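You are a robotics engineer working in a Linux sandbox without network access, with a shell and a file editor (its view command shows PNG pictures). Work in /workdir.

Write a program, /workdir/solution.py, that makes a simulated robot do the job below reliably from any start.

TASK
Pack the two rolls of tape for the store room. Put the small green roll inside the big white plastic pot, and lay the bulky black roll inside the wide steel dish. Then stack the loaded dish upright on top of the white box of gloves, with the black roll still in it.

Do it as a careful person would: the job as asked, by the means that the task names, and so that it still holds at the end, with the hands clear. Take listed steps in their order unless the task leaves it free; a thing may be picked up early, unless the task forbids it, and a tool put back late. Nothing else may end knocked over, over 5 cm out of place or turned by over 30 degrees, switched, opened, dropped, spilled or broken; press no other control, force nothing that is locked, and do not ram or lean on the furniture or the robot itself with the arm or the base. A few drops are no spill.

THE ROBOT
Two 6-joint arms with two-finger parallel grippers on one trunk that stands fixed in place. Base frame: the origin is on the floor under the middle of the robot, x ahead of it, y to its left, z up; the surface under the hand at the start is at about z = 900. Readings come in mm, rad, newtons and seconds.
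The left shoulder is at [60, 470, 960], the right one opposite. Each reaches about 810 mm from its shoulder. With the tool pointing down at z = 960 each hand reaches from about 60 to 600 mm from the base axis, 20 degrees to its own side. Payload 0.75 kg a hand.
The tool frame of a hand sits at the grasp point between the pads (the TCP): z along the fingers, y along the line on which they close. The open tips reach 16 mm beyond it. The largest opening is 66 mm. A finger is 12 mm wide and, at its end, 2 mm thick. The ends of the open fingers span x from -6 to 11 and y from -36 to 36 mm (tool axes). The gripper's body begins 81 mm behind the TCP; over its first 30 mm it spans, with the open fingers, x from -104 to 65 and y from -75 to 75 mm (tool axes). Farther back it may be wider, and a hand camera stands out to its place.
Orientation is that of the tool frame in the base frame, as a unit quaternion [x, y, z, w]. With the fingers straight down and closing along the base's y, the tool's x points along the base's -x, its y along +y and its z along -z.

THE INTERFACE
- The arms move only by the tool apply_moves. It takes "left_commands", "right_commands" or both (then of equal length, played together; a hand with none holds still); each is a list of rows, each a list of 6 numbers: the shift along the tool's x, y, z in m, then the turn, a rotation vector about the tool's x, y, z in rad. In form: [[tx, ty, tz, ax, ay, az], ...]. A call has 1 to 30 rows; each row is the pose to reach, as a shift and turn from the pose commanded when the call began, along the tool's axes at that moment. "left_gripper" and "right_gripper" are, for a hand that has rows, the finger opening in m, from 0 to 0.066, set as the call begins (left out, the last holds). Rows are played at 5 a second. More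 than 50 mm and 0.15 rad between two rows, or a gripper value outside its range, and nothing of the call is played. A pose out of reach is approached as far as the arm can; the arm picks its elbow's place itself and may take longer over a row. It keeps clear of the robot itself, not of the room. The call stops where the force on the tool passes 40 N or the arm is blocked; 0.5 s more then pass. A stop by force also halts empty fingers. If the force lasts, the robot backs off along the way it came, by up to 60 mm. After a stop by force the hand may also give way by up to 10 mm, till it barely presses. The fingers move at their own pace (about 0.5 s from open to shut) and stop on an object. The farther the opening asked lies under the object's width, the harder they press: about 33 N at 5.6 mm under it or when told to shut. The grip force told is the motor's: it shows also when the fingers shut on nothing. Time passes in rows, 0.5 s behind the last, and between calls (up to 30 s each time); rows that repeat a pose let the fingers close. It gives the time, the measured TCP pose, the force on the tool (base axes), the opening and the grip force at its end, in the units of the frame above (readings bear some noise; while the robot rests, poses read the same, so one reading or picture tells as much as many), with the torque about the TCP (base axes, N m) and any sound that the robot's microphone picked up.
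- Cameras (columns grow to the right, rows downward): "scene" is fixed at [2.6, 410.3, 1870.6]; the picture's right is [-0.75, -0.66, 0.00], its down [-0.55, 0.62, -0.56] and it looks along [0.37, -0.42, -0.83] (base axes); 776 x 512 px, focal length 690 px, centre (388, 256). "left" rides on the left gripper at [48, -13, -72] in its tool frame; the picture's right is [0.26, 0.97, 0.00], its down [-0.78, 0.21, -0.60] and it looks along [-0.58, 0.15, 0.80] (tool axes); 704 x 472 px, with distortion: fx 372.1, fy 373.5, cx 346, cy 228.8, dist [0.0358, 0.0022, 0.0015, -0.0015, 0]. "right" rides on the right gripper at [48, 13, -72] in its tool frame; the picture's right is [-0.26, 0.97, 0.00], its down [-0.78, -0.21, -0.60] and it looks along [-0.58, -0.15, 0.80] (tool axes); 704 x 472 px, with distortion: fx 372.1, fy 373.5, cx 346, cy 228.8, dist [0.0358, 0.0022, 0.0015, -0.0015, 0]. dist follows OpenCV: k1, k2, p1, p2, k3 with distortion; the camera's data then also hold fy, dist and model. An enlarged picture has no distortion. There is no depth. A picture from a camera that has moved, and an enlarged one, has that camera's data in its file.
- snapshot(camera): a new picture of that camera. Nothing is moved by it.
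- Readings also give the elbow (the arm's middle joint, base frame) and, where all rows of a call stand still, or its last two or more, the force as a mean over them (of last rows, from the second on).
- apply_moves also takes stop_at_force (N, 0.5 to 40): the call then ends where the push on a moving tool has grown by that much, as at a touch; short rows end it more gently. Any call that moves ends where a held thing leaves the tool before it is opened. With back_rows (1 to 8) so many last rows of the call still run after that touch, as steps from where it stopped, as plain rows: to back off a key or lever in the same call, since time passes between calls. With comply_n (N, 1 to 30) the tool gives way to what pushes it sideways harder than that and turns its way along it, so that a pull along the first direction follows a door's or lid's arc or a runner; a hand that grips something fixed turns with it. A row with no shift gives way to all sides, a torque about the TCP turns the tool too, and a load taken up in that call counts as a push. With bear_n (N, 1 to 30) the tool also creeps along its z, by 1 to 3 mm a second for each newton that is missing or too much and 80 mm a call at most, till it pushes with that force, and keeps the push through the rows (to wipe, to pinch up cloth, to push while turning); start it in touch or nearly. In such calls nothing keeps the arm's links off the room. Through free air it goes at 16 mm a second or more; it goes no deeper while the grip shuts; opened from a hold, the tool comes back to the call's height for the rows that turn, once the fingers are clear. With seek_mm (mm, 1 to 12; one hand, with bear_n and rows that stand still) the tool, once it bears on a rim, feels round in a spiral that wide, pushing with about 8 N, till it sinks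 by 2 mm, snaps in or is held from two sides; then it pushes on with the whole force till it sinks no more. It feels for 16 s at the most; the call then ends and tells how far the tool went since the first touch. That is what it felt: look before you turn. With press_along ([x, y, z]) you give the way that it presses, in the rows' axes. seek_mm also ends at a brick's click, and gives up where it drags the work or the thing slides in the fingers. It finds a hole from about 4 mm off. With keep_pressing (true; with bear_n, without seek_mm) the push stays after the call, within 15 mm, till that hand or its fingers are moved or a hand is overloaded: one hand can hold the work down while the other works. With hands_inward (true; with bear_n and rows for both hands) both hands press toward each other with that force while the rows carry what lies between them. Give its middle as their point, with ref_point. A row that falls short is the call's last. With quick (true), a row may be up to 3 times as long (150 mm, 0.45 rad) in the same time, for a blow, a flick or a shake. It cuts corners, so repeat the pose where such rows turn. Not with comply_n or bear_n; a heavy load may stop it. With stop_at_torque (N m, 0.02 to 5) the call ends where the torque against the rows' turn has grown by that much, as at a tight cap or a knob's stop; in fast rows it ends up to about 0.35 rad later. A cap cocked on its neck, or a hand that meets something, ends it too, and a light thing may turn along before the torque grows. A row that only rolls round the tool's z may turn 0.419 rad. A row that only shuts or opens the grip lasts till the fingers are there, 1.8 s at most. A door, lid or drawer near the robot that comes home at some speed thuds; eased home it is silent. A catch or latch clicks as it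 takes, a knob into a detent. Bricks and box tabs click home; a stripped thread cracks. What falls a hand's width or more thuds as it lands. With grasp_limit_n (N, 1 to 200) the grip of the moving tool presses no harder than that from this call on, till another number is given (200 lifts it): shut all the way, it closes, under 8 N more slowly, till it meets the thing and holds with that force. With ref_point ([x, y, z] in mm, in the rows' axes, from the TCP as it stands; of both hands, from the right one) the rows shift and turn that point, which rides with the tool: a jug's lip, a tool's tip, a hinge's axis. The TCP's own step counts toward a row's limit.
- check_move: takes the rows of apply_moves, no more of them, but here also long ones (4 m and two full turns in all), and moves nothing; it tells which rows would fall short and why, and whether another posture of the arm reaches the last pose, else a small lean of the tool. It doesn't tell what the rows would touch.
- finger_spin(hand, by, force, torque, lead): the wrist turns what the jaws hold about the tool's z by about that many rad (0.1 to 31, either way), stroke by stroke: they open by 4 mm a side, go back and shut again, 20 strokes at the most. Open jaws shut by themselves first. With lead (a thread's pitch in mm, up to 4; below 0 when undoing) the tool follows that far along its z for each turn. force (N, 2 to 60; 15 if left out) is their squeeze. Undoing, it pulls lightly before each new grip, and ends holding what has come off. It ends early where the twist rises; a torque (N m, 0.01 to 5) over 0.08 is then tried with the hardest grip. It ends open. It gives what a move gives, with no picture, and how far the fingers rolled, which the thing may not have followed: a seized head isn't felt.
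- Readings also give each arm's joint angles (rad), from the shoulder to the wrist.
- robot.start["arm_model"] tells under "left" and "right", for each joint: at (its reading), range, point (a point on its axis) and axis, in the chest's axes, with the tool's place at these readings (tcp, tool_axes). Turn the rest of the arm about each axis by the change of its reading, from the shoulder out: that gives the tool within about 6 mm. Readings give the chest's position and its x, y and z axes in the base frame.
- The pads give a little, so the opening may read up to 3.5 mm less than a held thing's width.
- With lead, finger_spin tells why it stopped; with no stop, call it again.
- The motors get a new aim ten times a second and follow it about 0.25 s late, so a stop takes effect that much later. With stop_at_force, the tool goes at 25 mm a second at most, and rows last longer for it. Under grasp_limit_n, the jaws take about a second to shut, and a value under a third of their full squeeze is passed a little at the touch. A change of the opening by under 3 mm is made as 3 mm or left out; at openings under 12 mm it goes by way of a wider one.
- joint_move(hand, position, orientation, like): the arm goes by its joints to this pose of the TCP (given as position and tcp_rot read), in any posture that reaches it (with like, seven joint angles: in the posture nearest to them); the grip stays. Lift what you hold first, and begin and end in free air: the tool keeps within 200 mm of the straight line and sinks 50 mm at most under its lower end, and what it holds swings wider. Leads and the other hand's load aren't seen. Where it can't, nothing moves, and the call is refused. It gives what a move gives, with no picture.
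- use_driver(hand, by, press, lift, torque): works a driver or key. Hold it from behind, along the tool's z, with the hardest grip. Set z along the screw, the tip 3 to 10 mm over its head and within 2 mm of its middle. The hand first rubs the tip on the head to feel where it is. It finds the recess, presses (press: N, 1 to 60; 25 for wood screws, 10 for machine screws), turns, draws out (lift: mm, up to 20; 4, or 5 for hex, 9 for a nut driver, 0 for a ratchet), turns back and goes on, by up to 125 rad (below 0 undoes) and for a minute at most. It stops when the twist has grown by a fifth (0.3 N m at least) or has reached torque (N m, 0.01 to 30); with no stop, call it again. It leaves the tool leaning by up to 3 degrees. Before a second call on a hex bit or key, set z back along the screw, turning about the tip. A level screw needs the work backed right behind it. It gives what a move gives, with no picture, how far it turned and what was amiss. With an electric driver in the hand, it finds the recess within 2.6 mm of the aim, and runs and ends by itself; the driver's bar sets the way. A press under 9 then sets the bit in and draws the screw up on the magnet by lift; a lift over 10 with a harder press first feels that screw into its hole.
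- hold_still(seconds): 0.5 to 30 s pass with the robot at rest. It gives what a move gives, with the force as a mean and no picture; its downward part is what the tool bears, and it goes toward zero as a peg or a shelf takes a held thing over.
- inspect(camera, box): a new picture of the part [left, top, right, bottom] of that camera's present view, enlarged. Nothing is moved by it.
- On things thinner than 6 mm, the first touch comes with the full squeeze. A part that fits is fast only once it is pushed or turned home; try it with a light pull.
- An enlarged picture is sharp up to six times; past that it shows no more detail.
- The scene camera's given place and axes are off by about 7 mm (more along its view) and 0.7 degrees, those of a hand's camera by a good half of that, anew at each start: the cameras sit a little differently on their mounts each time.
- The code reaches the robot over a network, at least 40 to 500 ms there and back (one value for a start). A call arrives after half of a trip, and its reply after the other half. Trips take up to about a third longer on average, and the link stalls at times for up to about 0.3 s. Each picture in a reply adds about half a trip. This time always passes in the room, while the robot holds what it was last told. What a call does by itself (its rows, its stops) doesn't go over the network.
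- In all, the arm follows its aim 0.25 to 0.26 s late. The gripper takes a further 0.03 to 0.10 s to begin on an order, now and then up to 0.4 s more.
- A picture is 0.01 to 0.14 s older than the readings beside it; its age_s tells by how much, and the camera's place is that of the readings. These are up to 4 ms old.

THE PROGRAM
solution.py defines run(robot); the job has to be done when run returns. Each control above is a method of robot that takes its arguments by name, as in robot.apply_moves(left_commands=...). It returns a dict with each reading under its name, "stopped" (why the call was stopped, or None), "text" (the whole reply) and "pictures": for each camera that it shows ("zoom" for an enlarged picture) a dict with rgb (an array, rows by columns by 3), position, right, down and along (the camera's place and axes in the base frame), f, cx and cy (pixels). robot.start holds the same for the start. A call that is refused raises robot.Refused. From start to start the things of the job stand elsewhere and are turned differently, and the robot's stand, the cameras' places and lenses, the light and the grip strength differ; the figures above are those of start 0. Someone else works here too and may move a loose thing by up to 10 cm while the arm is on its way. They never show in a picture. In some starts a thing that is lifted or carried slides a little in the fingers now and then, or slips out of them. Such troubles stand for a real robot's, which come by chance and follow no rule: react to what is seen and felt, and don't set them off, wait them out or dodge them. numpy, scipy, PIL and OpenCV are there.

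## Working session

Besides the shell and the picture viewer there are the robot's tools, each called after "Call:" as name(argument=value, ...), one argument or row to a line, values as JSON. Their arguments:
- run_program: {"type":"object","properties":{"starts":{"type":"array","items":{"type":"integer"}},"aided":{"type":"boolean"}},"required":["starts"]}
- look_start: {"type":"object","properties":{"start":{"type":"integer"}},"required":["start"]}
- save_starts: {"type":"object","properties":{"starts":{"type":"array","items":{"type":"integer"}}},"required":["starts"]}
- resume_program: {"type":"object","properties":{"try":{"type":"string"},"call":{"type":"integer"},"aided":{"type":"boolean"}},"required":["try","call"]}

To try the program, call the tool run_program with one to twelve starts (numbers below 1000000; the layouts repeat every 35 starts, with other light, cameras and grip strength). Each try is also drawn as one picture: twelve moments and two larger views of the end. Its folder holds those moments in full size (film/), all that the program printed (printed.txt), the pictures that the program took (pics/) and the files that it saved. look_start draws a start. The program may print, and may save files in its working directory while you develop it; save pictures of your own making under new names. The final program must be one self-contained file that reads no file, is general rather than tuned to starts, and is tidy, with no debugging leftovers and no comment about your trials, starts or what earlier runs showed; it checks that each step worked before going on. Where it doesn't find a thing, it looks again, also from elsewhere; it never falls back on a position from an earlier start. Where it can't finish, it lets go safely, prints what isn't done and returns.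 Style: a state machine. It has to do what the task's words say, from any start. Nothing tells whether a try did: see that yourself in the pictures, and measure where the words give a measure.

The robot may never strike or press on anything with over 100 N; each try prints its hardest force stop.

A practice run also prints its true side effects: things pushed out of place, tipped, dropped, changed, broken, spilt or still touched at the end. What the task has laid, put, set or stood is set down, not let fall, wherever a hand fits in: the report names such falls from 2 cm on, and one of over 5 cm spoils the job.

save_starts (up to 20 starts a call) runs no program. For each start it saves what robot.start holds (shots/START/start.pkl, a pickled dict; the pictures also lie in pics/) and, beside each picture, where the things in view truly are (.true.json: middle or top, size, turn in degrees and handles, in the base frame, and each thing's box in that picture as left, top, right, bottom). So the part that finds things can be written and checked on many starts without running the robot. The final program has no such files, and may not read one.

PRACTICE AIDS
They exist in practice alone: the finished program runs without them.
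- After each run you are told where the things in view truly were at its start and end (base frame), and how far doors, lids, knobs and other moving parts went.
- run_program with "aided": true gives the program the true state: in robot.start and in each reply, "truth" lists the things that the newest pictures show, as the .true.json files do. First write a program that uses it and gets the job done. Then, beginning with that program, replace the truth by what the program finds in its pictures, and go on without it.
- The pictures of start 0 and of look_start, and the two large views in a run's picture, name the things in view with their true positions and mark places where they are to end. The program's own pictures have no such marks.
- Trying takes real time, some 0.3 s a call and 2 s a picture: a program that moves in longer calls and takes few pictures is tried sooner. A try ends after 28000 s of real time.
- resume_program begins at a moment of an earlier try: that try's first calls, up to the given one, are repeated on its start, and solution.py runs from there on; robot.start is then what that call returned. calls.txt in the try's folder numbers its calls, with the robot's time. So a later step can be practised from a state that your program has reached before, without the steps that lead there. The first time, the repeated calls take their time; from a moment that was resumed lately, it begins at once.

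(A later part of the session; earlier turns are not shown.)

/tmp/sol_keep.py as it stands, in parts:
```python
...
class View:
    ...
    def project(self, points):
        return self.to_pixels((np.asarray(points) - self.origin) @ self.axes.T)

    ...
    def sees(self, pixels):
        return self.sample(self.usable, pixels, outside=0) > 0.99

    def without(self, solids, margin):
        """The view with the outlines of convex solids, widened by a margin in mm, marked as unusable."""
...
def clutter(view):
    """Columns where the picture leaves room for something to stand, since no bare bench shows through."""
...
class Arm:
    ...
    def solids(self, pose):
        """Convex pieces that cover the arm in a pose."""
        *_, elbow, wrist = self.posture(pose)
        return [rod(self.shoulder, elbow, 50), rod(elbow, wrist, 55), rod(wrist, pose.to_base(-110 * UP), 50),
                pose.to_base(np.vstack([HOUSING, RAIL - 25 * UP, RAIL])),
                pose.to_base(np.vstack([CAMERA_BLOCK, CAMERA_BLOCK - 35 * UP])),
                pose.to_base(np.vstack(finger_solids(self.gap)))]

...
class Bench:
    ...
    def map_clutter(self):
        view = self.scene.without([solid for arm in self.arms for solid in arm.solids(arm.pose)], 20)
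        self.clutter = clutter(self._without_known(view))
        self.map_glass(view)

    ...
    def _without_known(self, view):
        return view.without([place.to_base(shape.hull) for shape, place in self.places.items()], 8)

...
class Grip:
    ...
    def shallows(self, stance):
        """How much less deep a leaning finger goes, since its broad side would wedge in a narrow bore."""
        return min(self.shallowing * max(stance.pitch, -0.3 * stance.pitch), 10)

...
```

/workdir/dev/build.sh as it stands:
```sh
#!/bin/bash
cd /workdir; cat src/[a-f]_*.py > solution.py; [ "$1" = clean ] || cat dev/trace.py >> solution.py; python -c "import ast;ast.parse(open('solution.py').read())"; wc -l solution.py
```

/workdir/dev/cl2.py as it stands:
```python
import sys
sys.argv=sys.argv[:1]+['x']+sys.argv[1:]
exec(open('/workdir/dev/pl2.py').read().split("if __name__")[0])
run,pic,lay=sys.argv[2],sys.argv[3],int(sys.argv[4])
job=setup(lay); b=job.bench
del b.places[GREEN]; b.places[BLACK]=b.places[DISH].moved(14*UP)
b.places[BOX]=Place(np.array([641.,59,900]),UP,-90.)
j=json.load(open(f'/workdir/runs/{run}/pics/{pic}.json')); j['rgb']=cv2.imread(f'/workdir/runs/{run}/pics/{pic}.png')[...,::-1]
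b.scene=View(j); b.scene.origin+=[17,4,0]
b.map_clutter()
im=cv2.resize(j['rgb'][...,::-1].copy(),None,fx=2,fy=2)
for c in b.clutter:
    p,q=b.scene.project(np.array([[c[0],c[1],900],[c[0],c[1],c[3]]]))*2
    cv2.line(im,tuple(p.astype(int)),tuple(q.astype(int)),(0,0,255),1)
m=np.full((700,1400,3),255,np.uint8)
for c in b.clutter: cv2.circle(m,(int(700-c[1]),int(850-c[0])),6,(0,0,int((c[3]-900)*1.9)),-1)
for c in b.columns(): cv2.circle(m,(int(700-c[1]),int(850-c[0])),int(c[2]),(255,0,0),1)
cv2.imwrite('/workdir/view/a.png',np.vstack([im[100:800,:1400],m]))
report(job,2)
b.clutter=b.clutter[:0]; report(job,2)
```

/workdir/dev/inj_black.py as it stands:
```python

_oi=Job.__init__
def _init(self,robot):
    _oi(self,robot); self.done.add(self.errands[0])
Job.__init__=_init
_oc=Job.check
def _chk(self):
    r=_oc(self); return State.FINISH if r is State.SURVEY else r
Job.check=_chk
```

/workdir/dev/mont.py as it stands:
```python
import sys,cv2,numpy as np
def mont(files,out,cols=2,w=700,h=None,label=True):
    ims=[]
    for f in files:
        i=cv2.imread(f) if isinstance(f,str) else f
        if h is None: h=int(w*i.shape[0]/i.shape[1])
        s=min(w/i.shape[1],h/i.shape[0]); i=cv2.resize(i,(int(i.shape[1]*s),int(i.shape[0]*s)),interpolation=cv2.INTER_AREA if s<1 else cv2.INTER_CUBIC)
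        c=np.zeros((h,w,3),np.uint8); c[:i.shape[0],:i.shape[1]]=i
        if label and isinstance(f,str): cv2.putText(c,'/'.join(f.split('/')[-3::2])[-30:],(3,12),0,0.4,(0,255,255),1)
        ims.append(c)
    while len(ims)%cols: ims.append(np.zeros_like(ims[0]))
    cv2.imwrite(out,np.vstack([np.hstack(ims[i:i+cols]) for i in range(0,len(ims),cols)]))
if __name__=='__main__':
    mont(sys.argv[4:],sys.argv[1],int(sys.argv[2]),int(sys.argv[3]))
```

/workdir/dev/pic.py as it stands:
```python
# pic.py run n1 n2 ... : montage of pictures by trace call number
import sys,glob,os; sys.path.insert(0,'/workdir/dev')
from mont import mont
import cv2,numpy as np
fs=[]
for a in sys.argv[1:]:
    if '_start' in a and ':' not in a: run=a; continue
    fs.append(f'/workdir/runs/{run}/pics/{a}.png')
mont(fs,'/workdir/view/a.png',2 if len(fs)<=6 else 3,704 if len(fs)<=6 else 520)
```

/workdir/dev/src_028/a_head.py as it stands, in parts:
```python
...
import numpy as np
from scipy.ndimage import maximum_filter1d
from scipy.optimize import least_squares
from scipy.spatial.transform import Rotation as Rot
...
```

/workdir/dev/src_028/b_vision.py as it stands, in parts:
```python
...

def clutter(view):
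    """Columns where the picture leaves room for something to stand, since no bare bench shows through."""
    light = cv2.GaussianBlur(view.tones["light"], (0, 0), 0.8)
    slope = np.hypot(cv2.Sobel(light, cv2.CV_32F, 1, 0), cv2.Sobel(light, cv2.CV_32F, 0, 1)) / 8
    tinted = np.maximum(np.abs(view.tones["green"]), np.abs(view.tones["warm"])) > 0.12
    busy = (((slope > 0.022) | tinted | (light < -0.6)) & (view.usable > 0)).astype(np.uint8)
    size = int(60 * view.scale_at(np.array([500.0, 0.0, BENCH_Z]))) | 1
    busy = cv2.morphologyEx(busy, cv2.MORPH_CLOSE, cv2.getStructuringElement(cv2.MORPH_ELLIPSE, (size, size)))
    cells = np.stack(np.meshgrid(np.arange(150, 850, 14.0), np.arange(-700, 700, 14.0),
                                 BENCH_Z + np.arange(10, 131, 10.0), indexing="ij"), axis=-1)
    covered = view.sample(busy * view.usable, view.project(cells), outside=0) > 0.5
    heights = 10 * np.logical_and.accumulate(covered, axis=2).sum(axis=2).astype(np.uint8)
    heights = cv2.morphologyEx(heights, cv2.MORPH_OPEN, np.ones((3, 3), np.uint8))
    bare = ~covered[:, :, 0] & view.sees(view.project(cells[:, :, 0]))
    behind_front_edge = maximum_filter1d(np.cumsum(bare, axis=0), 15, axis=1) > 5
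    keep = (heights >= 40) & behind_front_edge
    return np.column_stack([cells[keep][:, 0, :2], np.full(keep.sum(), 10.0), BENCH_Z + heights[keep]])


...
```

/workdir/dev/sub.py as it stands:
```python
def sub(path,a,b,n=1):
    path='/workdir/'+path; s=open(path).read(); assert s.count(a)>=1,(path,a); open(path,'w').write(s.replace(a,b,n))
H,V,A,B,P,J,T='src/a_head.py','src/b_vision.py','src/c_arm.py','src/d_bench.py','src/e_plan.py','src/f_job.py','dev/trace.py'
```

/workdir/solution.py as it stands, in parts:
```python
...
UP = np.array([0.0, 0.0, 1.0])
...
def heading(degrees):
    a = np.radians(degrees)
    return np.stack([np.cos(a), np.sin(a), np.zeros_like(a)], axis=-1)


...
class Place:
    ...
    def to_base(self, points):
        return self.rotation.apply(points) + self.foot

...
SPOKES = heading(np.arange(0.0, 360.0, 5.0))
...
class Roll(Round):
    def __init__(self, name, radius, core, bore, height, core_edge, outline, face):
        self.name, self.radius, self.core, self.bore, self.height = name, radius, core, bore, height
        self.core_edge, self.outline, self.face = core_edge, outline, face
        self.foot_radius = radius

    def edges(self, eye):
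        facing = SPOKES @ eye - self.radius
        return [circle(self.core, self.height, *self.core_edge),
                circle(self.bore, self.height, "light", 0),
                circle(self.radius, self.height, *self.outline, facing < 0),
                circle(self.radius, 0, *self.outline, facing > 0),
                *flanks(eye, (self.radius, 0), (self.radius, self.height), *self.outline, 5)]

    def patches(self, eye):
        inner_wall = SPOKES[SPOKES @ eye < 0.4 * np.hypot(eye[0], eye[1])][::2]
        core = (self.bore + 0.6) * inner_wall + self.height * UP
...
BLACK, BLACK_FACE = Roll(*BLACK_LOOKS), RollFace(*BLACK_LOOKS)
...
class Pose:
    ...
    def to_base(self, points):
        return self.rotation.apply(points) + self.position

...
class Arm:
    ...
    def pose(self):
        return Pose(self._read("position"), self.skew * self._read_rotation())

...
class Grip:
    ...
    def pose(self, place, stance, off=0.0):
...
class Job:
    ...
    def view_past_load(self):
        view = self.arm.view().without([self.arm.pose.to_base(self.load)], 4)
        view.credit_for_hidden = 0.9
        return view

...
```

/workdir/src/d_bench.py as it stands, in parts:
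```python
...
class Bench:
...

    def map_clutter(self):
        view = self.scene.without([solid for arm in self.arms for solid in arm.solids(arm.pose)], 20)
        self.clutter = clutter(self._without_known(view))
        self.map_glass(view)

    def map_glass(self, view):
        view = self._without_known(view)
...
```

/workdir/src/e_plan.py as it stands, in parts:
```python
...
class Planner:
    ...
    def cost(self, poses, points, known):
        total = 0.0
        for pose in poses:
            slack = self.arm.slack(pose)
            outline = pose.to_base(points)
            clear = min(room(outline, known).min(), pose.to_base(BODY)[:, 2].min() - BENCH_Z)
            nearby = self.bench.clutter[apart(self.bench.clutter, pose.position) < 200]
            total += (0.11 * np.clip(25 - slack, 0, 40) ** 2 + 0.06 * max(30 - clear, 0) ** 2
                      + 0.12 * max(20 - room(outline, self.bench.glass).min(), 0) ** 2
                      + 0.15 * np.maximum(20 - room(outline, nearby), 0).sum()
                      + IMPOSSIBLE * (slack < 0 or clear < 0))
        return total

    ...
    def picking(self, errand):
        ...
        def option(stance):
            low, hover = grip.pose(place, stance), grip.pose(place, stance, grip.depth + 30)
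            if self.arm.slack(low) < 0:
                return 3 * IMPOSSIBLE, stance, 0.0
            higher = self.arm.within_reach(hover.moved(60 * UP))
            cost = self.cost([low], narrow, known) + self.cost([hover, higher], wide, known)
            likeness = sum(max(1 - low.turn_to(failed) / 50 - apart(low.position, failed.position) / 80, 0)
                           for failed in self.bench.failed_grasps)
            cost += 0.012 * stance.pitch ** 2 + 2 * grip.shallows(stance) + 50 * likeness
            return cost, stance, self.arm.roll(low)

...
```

View /workdir/view/a.png

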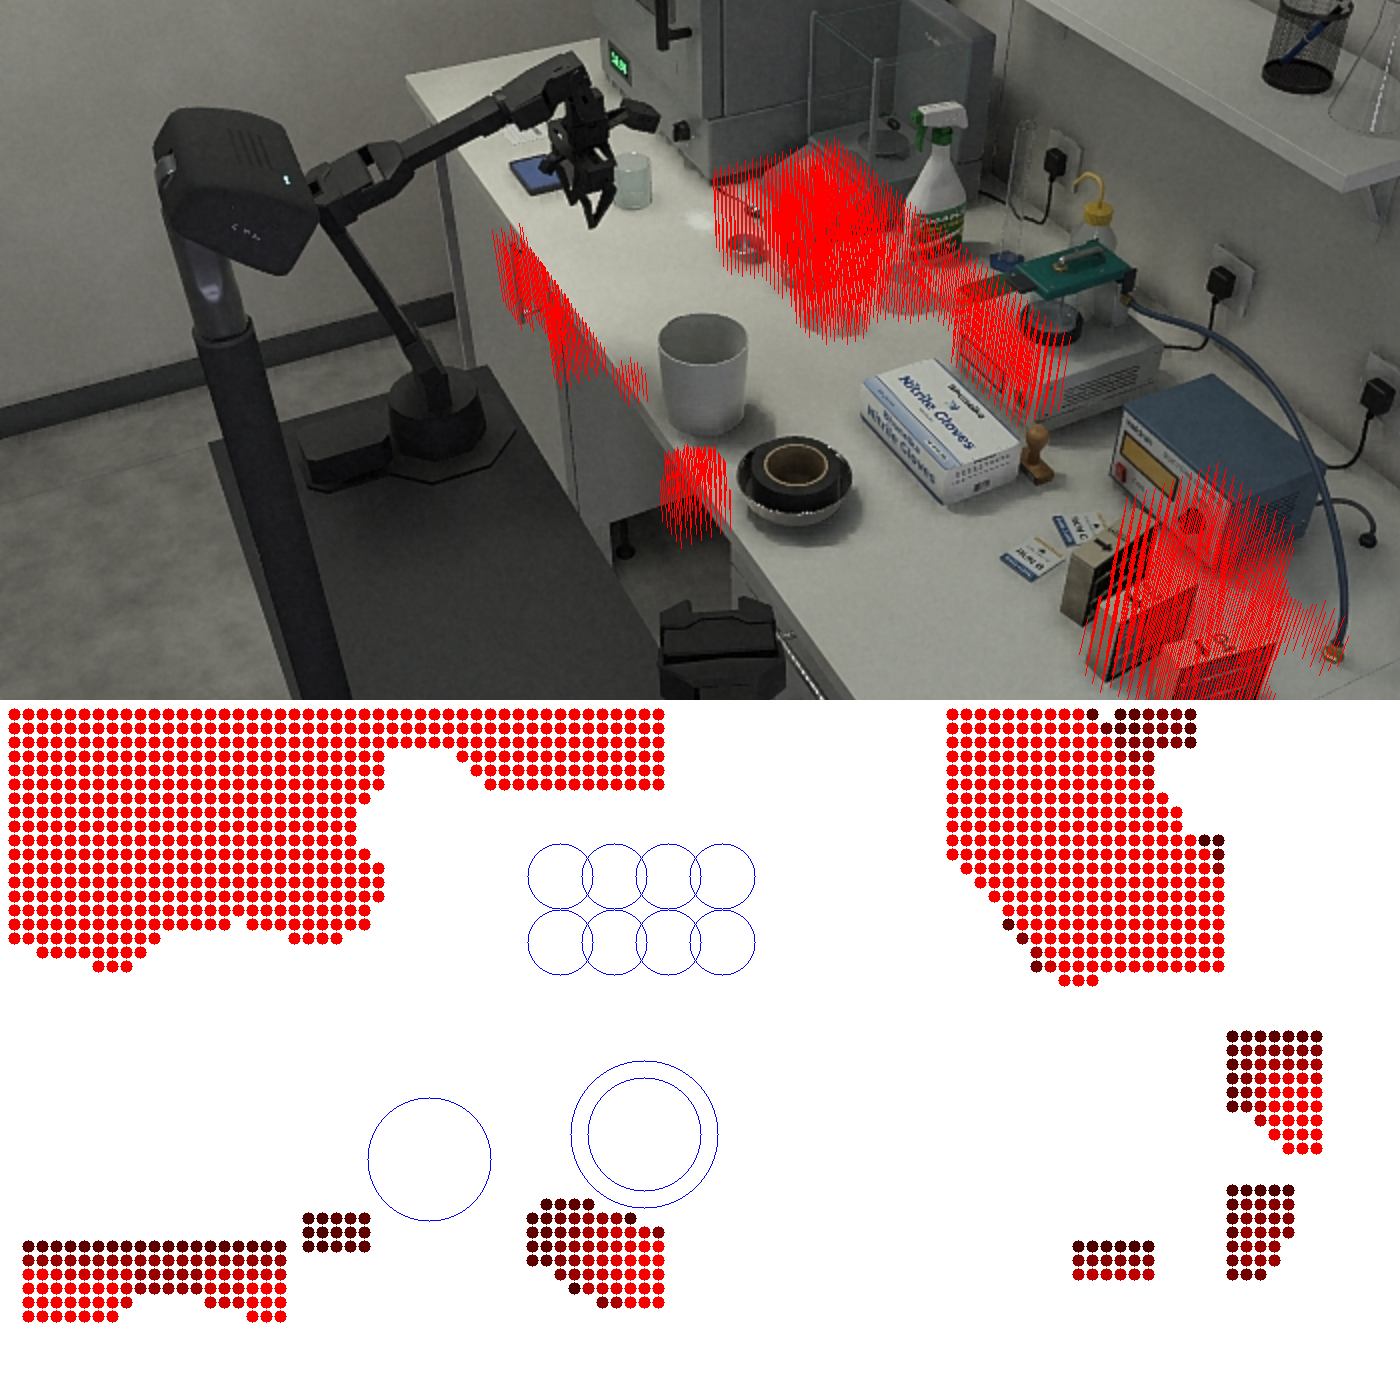

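```bash
cd /workdir && python - <<'EOF'
import sys
sys.path.insert(0,'/workdir/dev')
from sub import *
sub(V,'''def clutter(view):
    """Columns where the picture leaves room for something to stand, since no bare bench shows through."""
''','''def clutter(view, front):
    """Columns beyond a front line where the picture leaves room for something to stand, as no bare bench shows."""
''')
sub(V,"np.arange(150, 850, 14.0), np.arange(-700","np.arange(front, 850, 14.0), np.arange(-700")
sub(V,'''    bare = ~covered[:, :, 0] & view.sees(view.project(cells[:, :, 0]))
    behind_front_edge = maximum_filter1d(np.cumsum(bare, axis=0), 15, axis=1) > 5
    keep = (heights >= 40) & behind_front_edge
''','''    keep = heights >= 40
''')
sub(H,"from scipy.ndimage import maximum_filter1d\n","")
sub(B,'''    def map_clutter(self):
        view = self.scene.without([solid for arm in self.arms for solid in arm.solids(arm.pose)], 20)
        self.clutter = clutter(self._without_known(view))
''','''    def map_clutter(self):
        """Find what else stands about.  In front of the nearest thing, the bench's edge would pass for clutter."""
        view = self.scene.without([solid for arm in self.arms for solid in arm.solids(arm.pose)], 20)
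        front = min([400.0] + [place.foot[0] for place in self.places.values()])
        self.clutter = clutter(self._without_known(view), front)
''')
sub(P,'''            total += (0.11 * np.clip(25 - slack, 0, 40) ** 2 + 0.06 * max(30 - clear, 0) ** 2
''','''            total += (0.11 * np.clip(25 - slack, 0, 40) ** 2 + 0.7 * np.clip(16 - slack, 0, 16) ** 2
                      + 0.06 * max(30 - clear, 0) ** 2
''')
sub(P,'''            cost += 0.012 * stance.pitch ** 2 + 2 * grip.shallows(stance) + 50 * likeness
''','''            poor_view = max(-24 - stance.pitch, 0) * (stance.side == self.arm.side)
            cost += 0.012 * stance.pitch ** 2 + 2 * grip.shallows(stance) + 1.2 * poor_view + 50 * likeness
''')
EOF
awk 'length>120 {print FILENAME": "FNR}' src/*.py; python dev/cl2.py 030_start4208 204_scene 8; (python dev/pl2.py 2 > /tmp/p2.txt &) ; python dev/pl2.py 1 | awk '$5>8'; sleep 15; awk '$5>20' /tmp/p2.txt
```

```text
 dish l cost  44 az 225 -> 210 side*arm -1 pitch -46 slack [52 44 19 15] other 3002
 dish l cost  44 az 225 -> 210 side*arm -1 pitch -46 slack [52 44 19 15] other 3002
8 black r cost  27 az 150 -> 180 side*arm -1 pitch -24 slack [79 87 20 19] other 3000
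22 black r cost   9 az 195 -> 225 side*arm 1 pitch 0 slack [73 62 20 19] other 3000
25 black r cost  18 az 150 -> 180 side*arm -1 pitch -24 slack [81 73 20 19] other 3000
29 black r cost  11 az 180 -> 195 side*arm -1 pitch -12 slack [63 53 20 19] other 1611
30 black r cost  15 az 180 -> 195 side*arm -1 pitch -12 slack [65 55 20 19] other 1526
31 black r cost  10 az 210 -> 240 side*arm -1 pitch 0 slack [88 75 20 19] other 3000
33 black r cost  16 az 255 -> 270 side*arm 1 pitch -12 slack [74 63 20 19] other 3000
34 black r cost  15 az 270 -> 270 side*arm 1 pitch -12 slack [71 60 20 19] other 71
8 dish l cost  32 az 120 -> 105 side*arm -1 pitch 36 slack [64 64 18 16] other 3002
9 dish l cost  31 az 180 -> 195 side*arm -1 pitch -36 slack [25 44 18 16] other 43
12 dish l cost  27 az 165 -> 180 side*arm -1 pitch -36 slack [30 43 19 17] other 43
16 dish l cost  29 az 120 -> 105 side*arm -1 pitch 36 slack [46 46 18 17] other 43
18 dish l cost  36 az 180 -> 195 side*arm -1 pitch -36 slack [33 36 18 15] other 43
21 dish l cost  27 az 165 -> 180 side*arm -1 pitch -36 slack [32 37 19 17] other 43
22 dish l cost  39 az 210 -> 225 side*arm -1 pitch -46 slack [43 38 22 18] other 232
24 dish l cost  27 az 165 -> 180 side*arm 1 pitch 36 slack [33 39 19 17] other 43
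28 dish l cost  29 az 180 -> 180 side*arm -1 pitch -36 slack [27 37 19 17] other 43
29 dish r cost  27 az 270 -> 270 side*arm -1 pitch 36 slack [27 44 19 17] other 28
32 dish r cost  56 az 195 -> 165 side*arm -1 pitch -46 slack [66 73 16 14] other 410
33 dish l cost  25 az 195 -> 210 side*arm -1 pitch -36 slack [28 53 21 17] other 234
```

```bash
cd /workdir && grep -B14 -A8 "not seen under" runs/030_start63/trace.txt | grep -v zoom | cut -c1-200; for s in 4230 63 58 34 12; do echo == $s; awk '/^\[/{st=$3} st=="SEARCH"' runs/030_start$s/trace.txt | awk '/^\[/ || / q0\.[6-9]| q1/' | cut -c1-170; done
```

```text
   glance [0. 0. 0.]
   hold gap 18.1 [ 370.8 -105.3 1024.1]  TRUE [403.0, -69.0] z989.0 t4  TRUE [399.0, -70.0] z900.0 t0
[118] t235 AIM black roll right 
   [119] held [402.9 -68.4 994.9] tilt4.0 q0.93 o1.00 s0.25 turn 1.5 d [-0.5  0.1  0.6]   TRUE [403.0, -69.0] z989.0 t4
   [120] confirm dish [397.4 -69.9 901.9] tilt0.1 q0.37 o0.37 s0.08 aim [401.  -68.1 901.5] 28  TRUE [399.0, -70.0] z900.0 t0
   [123] search dish none
   glance [0. 0. 0.]
   hold gap 18.1 [ 370.2 -103.8 1017.7]  TRUE [402.0, -67.0] z984.0 t3  TRUE [399.0, -70.0] z900.0 t0
   [127] confirm dish [397.2 -69.7 901.8] tilt0.1 q0.40 o0.40 s0.08 aim [401.  -68.1 901.5] 28  TRUE [399.0, -70.0] z900.0 t0
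   [130] search dish none
While laying the black roll inside the dish: the dish is not seen under the hand.
[130] t240 RECOVER black roll right 
[131] t244 PUT_BACK black roll right 
   hold gap 17.4 [ 448.  -256.6  962.9]  TRUE [428.0, -298.0] z928.0 t6  TRUE [399.0, -70.0] z900.0 t0
   feel True 963:0.6/-1 959:-0.2/-0 955:2.8/-4 951:6.5/-1 947:8.2/3 943:0.2/4 939:-0.1/4 935:1.1/6 931:4.1/12 931:3.9/15 xy [0.7 0.1]
   gap 28.5 grip 0 [ 446.4 -258.4  926.3]
[146] t271 SURVEY black roll right 
   scene black roll [ 427.3 -291.9  900. ] tilt0.0 q1.00 o1.00 s0.64  TRUE [425.0, -297.0] z900.0 t0
   glass [[604.  345.3  37.  995. ]] [600.0, 350.0, 947.0]
== 4230
[10] t8 SEARCH green roll left 
   [12] hand pot [343.3 205.  896.3] tilt1.1 q0.82 o0.82 s0.69 near [343. 203. 900.]  TRUE [348.0, 199.0] z900.0 t0
   [14] hand pot [340.9 205.8 897.8] tilt1.9 q0.78 o0.78 s1.00 near [347.1 200.3 900. ]  TRUE [348.0, 199.0] z900.0 t0
[86] t118 SEARCH black roll left 
   [88] hand dish [710.  187.8 892. ] tilt3.4 q0.63 o0.63 s0.79 near [697. 188. 900.]  TRUE [390.0, 20.0] z900.0 t0
   [88] hand dish [704.5 186.  895.9] tilt0.3 q0.62 o0.62 s0.77 near [697. 214. 900.]  TRUE [390.0, 20.0] z900.0 t0
   [90] hand black roll [ 390.1 -168.8  886.9] tilt1.3 q0.89 o0.89 s0.97 near [ 381. -158.  900.]  TRUE [384.0, -182.0] z900.0 t0
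   [90] hand dish [393.  35. 896.] tilt2.5 q0.93 o0.93 s0.83 near [390.  36. 900.]  TRUE [390.0, 20.0] z900.0 t0
   [90] hand dish [ 410.6 -200.2  889.3] tilt2.5 q0.73 o0.73 s0.60 near [ 408. -191.  900.]  TRUE [390.0, 20.0] z900.0 t0
   [92] hand black roll [ 391.1 -169.3  891.2] tilt1.7 q0.92 o0.92 s1.00 near [ 387.1 -175.4  892. ]  TRUE [384.0, -182.0] z900.0 t0
   [94] hand dish [391.4  30.2 896.5] tilt1.0 q0.93 o0.93 s0.96 near [396.3  22.3 902.9]  TRUE [390.0, 20.0] z900.0 t0
[156] t246 SEARCH dish right 
   [158] hand box of gloves [539.9 131.1 893.5] tilt1.7 q0.87 o0.87 s0.29 near [530. 134. 900.]  TRUE [540.0, 120.0] z900.0 t0
   [158] hand box of gloves [545.1 131.6 888.7] tilt2.8 q0.84 o0.84 s0.29 near [554. 152. 900.]  TRUE [540.0, 120.0] z900.0 t0
   [160] hand box of gloves [542.8 127.  894.1] tilt1.0 q0.81 o0.81 s0.88 near [540.6 122.1 900.1]  TRUE [540.0, 120.0] z900.0 t0
== 63
[7] t14 SEARCH green roll left 
   [9] hand green roll [593.8 213.7 889.1] tilt2.0 q0.97 o0.97 s1.00 near [581. 217. 900.]  TRUE [597.0, 234.0] z900.0 t0
   [9] hand pot [330.  134.7 907.5] tilt2.7 q0.97 o0.97 s0.25 near [334. 134. 900.]  TRUE [345.0, 147.0] z900.0 t0
   [11] hand green roll [594.8 226.4 897.4] tilt2.2 q0.99 o0.99 s1.00 near [600.7 221.6 894.7]  TRUE [597.0, 234.0] z900.0 t0
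   [13] hand pot [333.7 142.2 897.8] tilt1.7 q0.75 o0.75 s0.88 near [336.9 146.9 902.2]  TRUE [345.0, 147.0] z900.0 t0
[77] t155 SEARCH black roll left 
   [79] hand dish [741.3  49.7 860.7] tilt4.2 q0.63 o0.63 s0.29 near [745.  72. 900.]  TRUE [399.0, -70.0] z900.0 t0
   [81] hand dish [387.5 -65.7 896.2] tilt1.7 q0.95 o0.95 s0.53 near [387. -63. 900.]  TRUE [399.0, -70.0] z900.0 t0
   [83] hand dish [397.  -62.8 899.6] tilt2.0 q0.98 o0.98 s0.97 near [391.1 -74.  904.3]  TRUE [399.0, -70.0] z900.0 t0
== 58
[6] t12 SEARCH green roll left 
   [8] hand pot [356.4 156.1 907.1] tilt1.8 q0.98 o0.98 s0.30 near [354. 155. 900.]  TRUE [353.0, 157.0] z900.0 t0
   [10] hand pot [361.4 158.1 902.4] tilt2.1 q0.80 o0.80 s0.93 near [347.2 157.9 901.8]  TRUE [353.0, 157.0] z900.0 t0
   [12] hand green roll [568.  130.2 910.1] tilt1.3 q0.90 o0.90 s0.94 near [578. 131. 900.]  TRUE [549.0, 147.0] z900.0 t0
   [14] hand green roll [557.9 143.5 905.2] tilt3.2 q0.99 o0.99 s1.00 near [561.4 130.3 902.3]  TRUE [549.0, 147.0] z900.0 t0
[71] t138 SEARCH black roll left 
   [75] hand dish [ 345.8 -179.2  909.3] tilt1.9 q1.00 o1.00 s0.34 near [ 351. -185.  900.]  TRUE [362.0, -165.0] z900.0 t0
   [75] hand dish [688.8 -10.7 865.8] tilt3.5 q0.67 o0.67 s0.49 near [694.   0. 900.]  TRUE [362.0, -165.0] z900.0 t0
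   [75] hand dish [357.3 143.9 905. ] tilt3.8 q0.67 o0.67 s0.42 near [352. 143. 900.]  TRUE [362.0, -165.0] z900.0 t0
   [77] hand dish [ 353.2 -179.6  909. ] tilt0.9 q0.95 o0.95 s1.00 near [ 354.4 -174.7  908. ]  TRUE [362.0, -165.0] z900.0 t0
== 34
[4] t6 SEARCH green roll left 
   [6] hand green roll [449.5 393.1 898.4] tilt1.4 q0.97 o0.97 s1.00 near [447. 393. 900.]  TRUE [439.0, 377.0] z900.0 t0
   [6] hand pot [402.1 200.8 891.6] tilt2.6 q0.69 o0.69 s0.47 near [393. 197. 900.]  TRUE [390.0, 186.0] z900.0 t0
   [8] hand green roll [439.2 386.7 898.6] tilt2.3 q0.98 o0.98 s1.00 near [446.7 386.3 894.9]  TRUE [439.0, 377.0] z900.0 t0
   [10] hand pot [394.2 198.4 901.1] tilt1.9 q0.80 o0.80 s0.90 near [406.6 187.7 900.3]  TRUE [390.0, 186.0] z900.0 t0
[64] t128 SEARCH black roll left 
   [68] hand black roll [ 346.4 -155.4  909. ] tilt1.9 q0.97 o0.97 s0.78 near [ 349. -161.  900.]  TRUE [331.0, -153.0] z900.0 t0
   [70] hand black roll [ 336.3 -156.8  904.1] tilt1.8 q0.93 o0.93 s1.00 near [ 340.2 -147.8  898.5]  TRUE [331.0, -153.0] z900.0 t0
[131] t246 SEARCH dish right 
   [133] hand box of gloves [545.7 124.2 911.9] tilt4.1 q0.82 o0.82 s0.29 near [560. 128. 900.]  TRUE [540.0, 120.0] z900.0 t0
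   [135] hand box of gloves [553.1 121.3 908. ] tilt2.1 q0.80 o0.80 s0.74 near [566. 110. 900.]  TRUE [540.0, 120.0] z900.0 t0
   [137] hand box of gloves [544.7 119.5 900.4] tilt1.6 q0.87 o0.87 s0.73 near [545.6 129.  898.9]  TRUE [540.0, 120.0] z900.0 t0
== 12
[4] t0 SEARCH green roll left 
   [12] hand green roll [517.8 183.8 885.8] tilt3.9 q0.99 o0.99 s0.74 near [506. 191. 900.]  TRUE [532.0, 198.0] z900.0 t0
   [14] hand green roll [522.7 192.1 894.2] tilt3.6 q0.98 o0.98 s1.00 near [535.  196.2 897.3]  TRUE [532.0, 198.0] z900.0 t0
[67] t103 SEARCH black roll left 
   [69] hand dish [755.9  68.8 881.9] tilt6.7 q0.65 o0.65 s0.38 near [736.  74. 900.]  TRUE [405.0, -67.0] z900.0 t0
   [71] hand dish [395.  -56.7 891.5] tilt2.1 q0.94 o0.94 s0.38 near [381. -48. 900.]  TRUE [405.0, -67.0] z900.0 t0
   [73] hand dish [401.3 -54.1 897.9] tilt2.4 q0.96 o0.96 s0.97 near [399.4 -66.7 901. ]  TRUE [405.0, -67.0] z900.0 t0
[143] t217 SEARCH dish right 
   [147] hand box of gloves [518.4  34.3 929.6] tilt6.2 q0.91 o0.91 s0.62 near [566.  30. 900.]  TRUE [590.0, 20.0] z900.0 t0
   [147] hand box of gloves [460.1  35.7 909.3] tilt2.9 q0.86 o0.88 s0.43 near [468.  36. 900.]  TRUE [590.0, 20.0] z900.0 t0
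   [147] hand box of gloves [571.3  34.1 892.4] tilt2.7 q0.71 o0.71 s0.74 near [548.  54. 900.]  TRUE [590.0, 20.0] z900.0 t0
   [153] hand box of gloves [587.9  28.4 886.8] tilt1.7 q0.89 o0.89 s0.74 near [578.  30. 900.]  TRUE [590.0, 20.0] z900.0 t0
   [153] hand box of gloves [576.2  31.1 908.4] tilt4.8 q0.78 o0.78 s0.71 near [578.  68. 900.]  TRUE [590.0, 20.0] z900.0 t0
   [155] hand box of gloves [588.1  30.3 901. ] tilt3.5 q0.74 o0.74 s0.87 near [587.3  19.4 890. ]  TRUE [590.0, 20.0] z900.0 t0
```

```bash
cd /workdir && grep -A12 "PICK black" runs/030_start63/trace.txt | head -40 | cut -c1-200; ls runs/030_start63/pics | grep right.png | tr '\n' ' '
```

```text
[93] t195 PICK black roll right 
   plan 4 Stance(azimuth=195, side=-1, pitch=0)
   [95] hand black roll [ 426.5 -299.9  899.1] tilt0.9 q0.96 o0.96 s1.00 near [ 428.6 -297.7  900. ]  TRUE [426.0, -303.0] z900.0 t0
   [97] zoom dish [753.4 461.6 900. ] tilt0.0 q0.30 o0.45 s1.00
   [98] zoom dish [ 766.1 -184.6  900. ] tilt0.0 q0.51 o0.58 s0.70
   [98] search dish none
   [98] search box of gloves none
   plan 4 Stance(azimuth=195, side=-1, pitch=0)
   [101] hand black roll [ 425.1 -300.8  900.9] tilt0.4 q1.00 o1.00 s0.53 near [ 427.9 -303.1  900. ]  TRUE [426.0, -303.0] z900.0 t0
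   [106] last black roll [ 425.6 -301.5  900.5] tilt0.0 q1.00 o1.00 s0.51 d [ 0.5  0.1 -0.3]
   feel False 968:7.1/7 959:0.6/5 940:-0.2/7 933:0.6/7 xy [-0.2 -0. ]
   gap 18.1 grip 29 [ 380.4 -317.3  932.6]
   hold gap 18.1 [ 376.8 -319.2  951.2]  TRUE [421.0, -304.0] z915.0 t1  TRUE [399.0, -70.0] z900.0 t0
--
[154] t293 PICK black roll right 
   plan 4 Stance(azimuth=195, side=-1, pitch=0)
   [156] hand black roll [ 425.6 -294.4  899.1] tilt1.0 q0.95 o0.95 s1.00 near [ 427.6 -291.5  900. ]  TRUE [425.0, -297.0] z900.0 t0
   [158] zoom dish [753.7 462.3 900. ] tilt0.0 q0.31 o0.45 s1.00
   [159] zoom dish [ 766.9 -182.6  900. ] tilt0.0 q0.46 o0.52 s0.74
   [159] search dish none
   [159] search box of gloves none
   plan 4 Stance(azimuth=195, side=-1, pitch=0)
   [162] hand black roll [ 423.5 -295.   900.6] tilt0.5 q0.99 o0.99 s0.52 near [ 426.5 -297.8  900. ]  TRUE [425.0, -297.0] z900.0 t0
   [167] last black roll [ 424.1 -295.8  900.6] tilt0.0 q1.00 o1.00 s0.53 d [ 0.2 -0.2 -0.1]
   feel False 968:4.7/7 959:0.9/7 940:0.2/6 933:-0.1/7 xy [ 0.3 -0.9]
   gap 19.2 grip 29 [ 379.2 -312.5  932.2]
   hold gap 19.2 [ 375.4 -314.1  952.4]  TRUE [421.0, -301.0] z915.0 t3  TRUE [399.0, -70.0] z900.0 t0
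000_right.png 107_right.png 109_right.png 114_right.png 121_right.png 126_right.png 135_right.png 137_right.png 140_right.png 141_right.png 145_right.png 148_right.png 176_right.png 179_right.png 185_right.png 191_right.png 199_right.png 201_right.png 204_right.png 205_right.png 208_right.png 211_right.png 235_right.png 
```

```bash
cd /workdir && python dev/pic.py 030_start63 140_right 141_right 148_right 142_scene; grep -A14 "CARRY black" runs/030_start63/trace.txt | cut -c1-200 | grep -v zoom | tail -22
```

```text
   glance [0. 0. 0.]
   hold gap 18.1 [ 370.8 -105.3 1024.1]  TRUE [403.0, -69.0] z989.0 t4  TRUE [399.0, -70.0] z900.0 t0
[118] t235 AIM black roll right 
   [119] held [402.9 -68.4 994.9] tilt4.0 q0.93 o1.00 s0.25 turn 1.5 d [-0.5  0.1  0.6]   TRUE [403.0, -69.0] z989.0 t4
   [120] confirm dish [397.4 -69.9 901.9] tilt0.1 q0.37 o0.37 s0.08 aim [401.  -68.1 901.5] 28  TRUE [399.0, -70.0] z900.0 t0
   [123] search dish none
   glance [0. 0. 0.]
   hold gap 18.1 [ 370.2 -103.8 1017.7]  TRUE [402.0, -67.0] z984.0 t3  TRUE [399.0, -70.0] z900.0 t0
   [127] confirm dish [397.2 -69.7 901.8] tilt0.1 q0.40 o0.40 s0.08 aim [401.  -68.1 901.5] 28  TRUE [399.0, -70.0] z900.0 t0
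--
[174] t326 CARRY black roll right Stance(azimuth=195, side=-1, pitch=0)
   [175] held [ 419.6 -300.2  919. ] tilt2.2 q0.93 o1.00 s0.24 turn 0.7 d [ 0.5 -0.9  0.9]   TRUE [421.0, -301.0] z915.0 t2
   glance [0. 0. 0.]
   hold gap 19.2 [ 371.5 -103.4 1023.6]  TRUE [405.0, -68.0] z990.0 t3  TRUE [399.0, -70.0] z900.0 t0
[179] t331 AIM black roll right 
   [180] held [404.5 -66.9 994.5] tilt3.0 q0.93 o1.00 s0.24 turn 0.7 d [ 0.8 -0.5  0.9]   TRUE [405.0, -68.0] z990.0 t3
   [181] confirm dish [398.1 -70.5 902.1] tilt0.1 q0.47 o0.47 s0.10 aim [401.3 -67.7 901.7] 28  TRUE [399.0, -70.0] z900.0 t0
   [183] search dish none
   glance [0. 0. 0.]
   hold gap 19.2 [ 370.6 -103.2 1016.4]  TRUE [405.0, -68.0] z983.0 t3  TRUE [399.0, -70.0] z900.0 t0
   [187] confirm dish [398.1 -69.9 902.4] tilt0.1 q0.47 o0.47 s0.10 aim [401.3 -67.7 901.7] 28  TRUE [399.0, -70.0] z900.0 t0
   [190] search dish none
```

View /workdir/view/a.png

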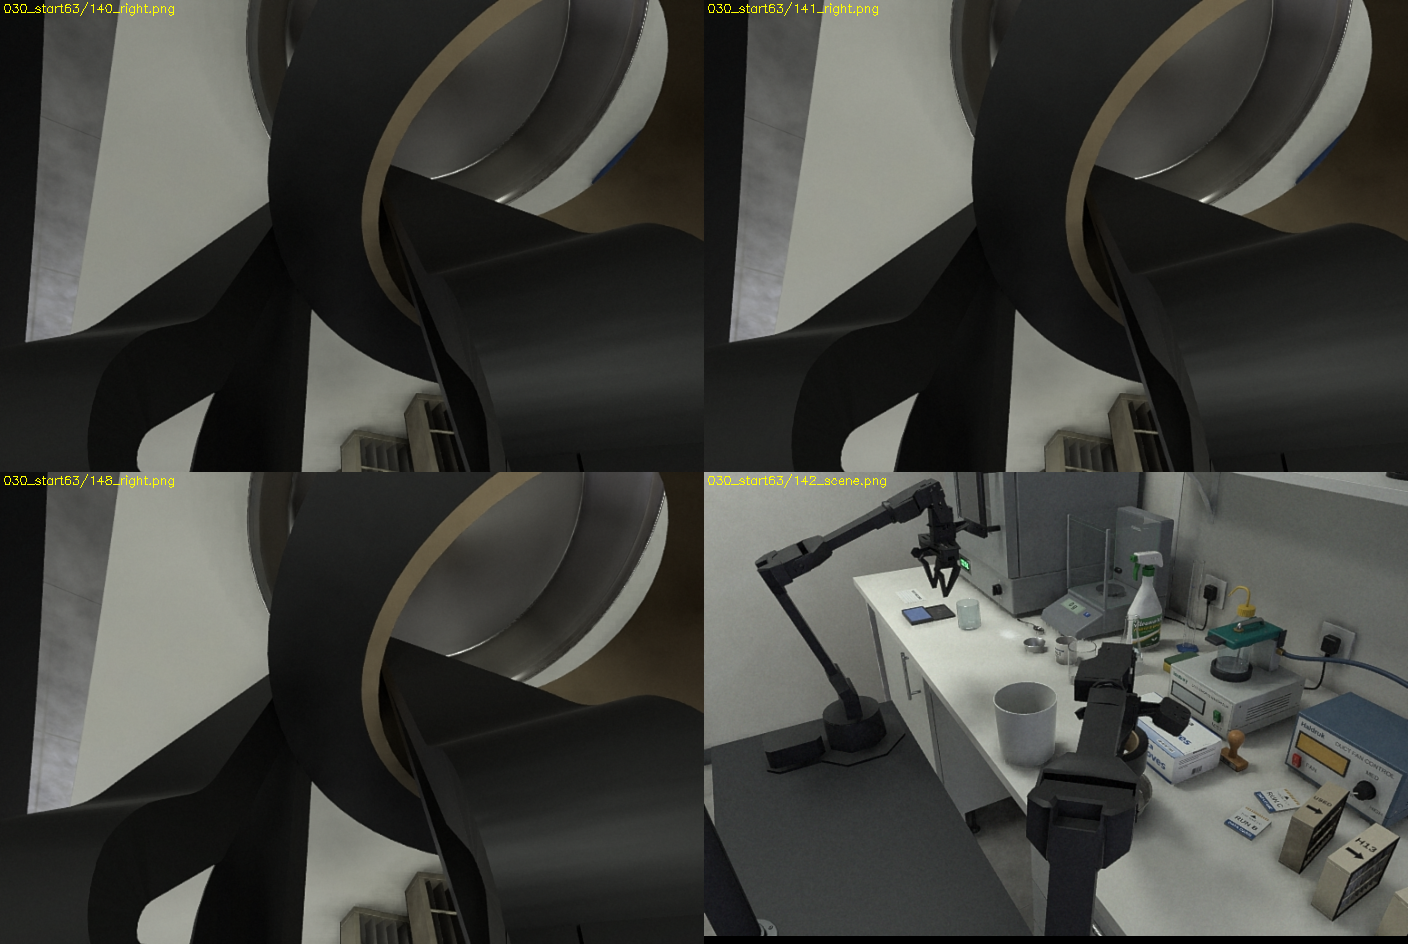

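```bash
cd /workdir && python - <<'EOF'
import sys
sys.path.insert(0,'/workdir/dev')
from sub import *
sub(V,'''        self.foot_radius = radius

    def edges(self, eye):
        facing = SPOKES @ eye - self.radius
''','''        self.foot_radius = radius

    @cached_property
    def sectors(self):
        """Convex pieces that cover the wall and leave the bore free."""
        corners = list(product((self.bore, self.radius), (0, self.height)))
        return [np.vstack([radius * heading(start + np.array([0, 15, 30])) + height * UP for radius, height in corners])
                for start in range(0, 360, 30)]

    def edges(self, eye):
        facing = SPOKES @ eye - self.radius
''')
sub(J,'''        view = self.arm.view().without([self.arm.pose.to_base(self.load)], 4)
''','''        pieces = map(self.stance.held.to_base, BLACK.sectors) if self.errand.thing is BLACK else [self.load]
        view = self.arm.view().without([self.arm.pose.to_base(piece) for piece in pieces], 4)
''')
EOF
awk 'length>120 {print FILENAME": "FNR}' src/*.py; dev/build.sh; cat dev/inj_black.py >> solution.py
```

```text
2058 solution.py
```

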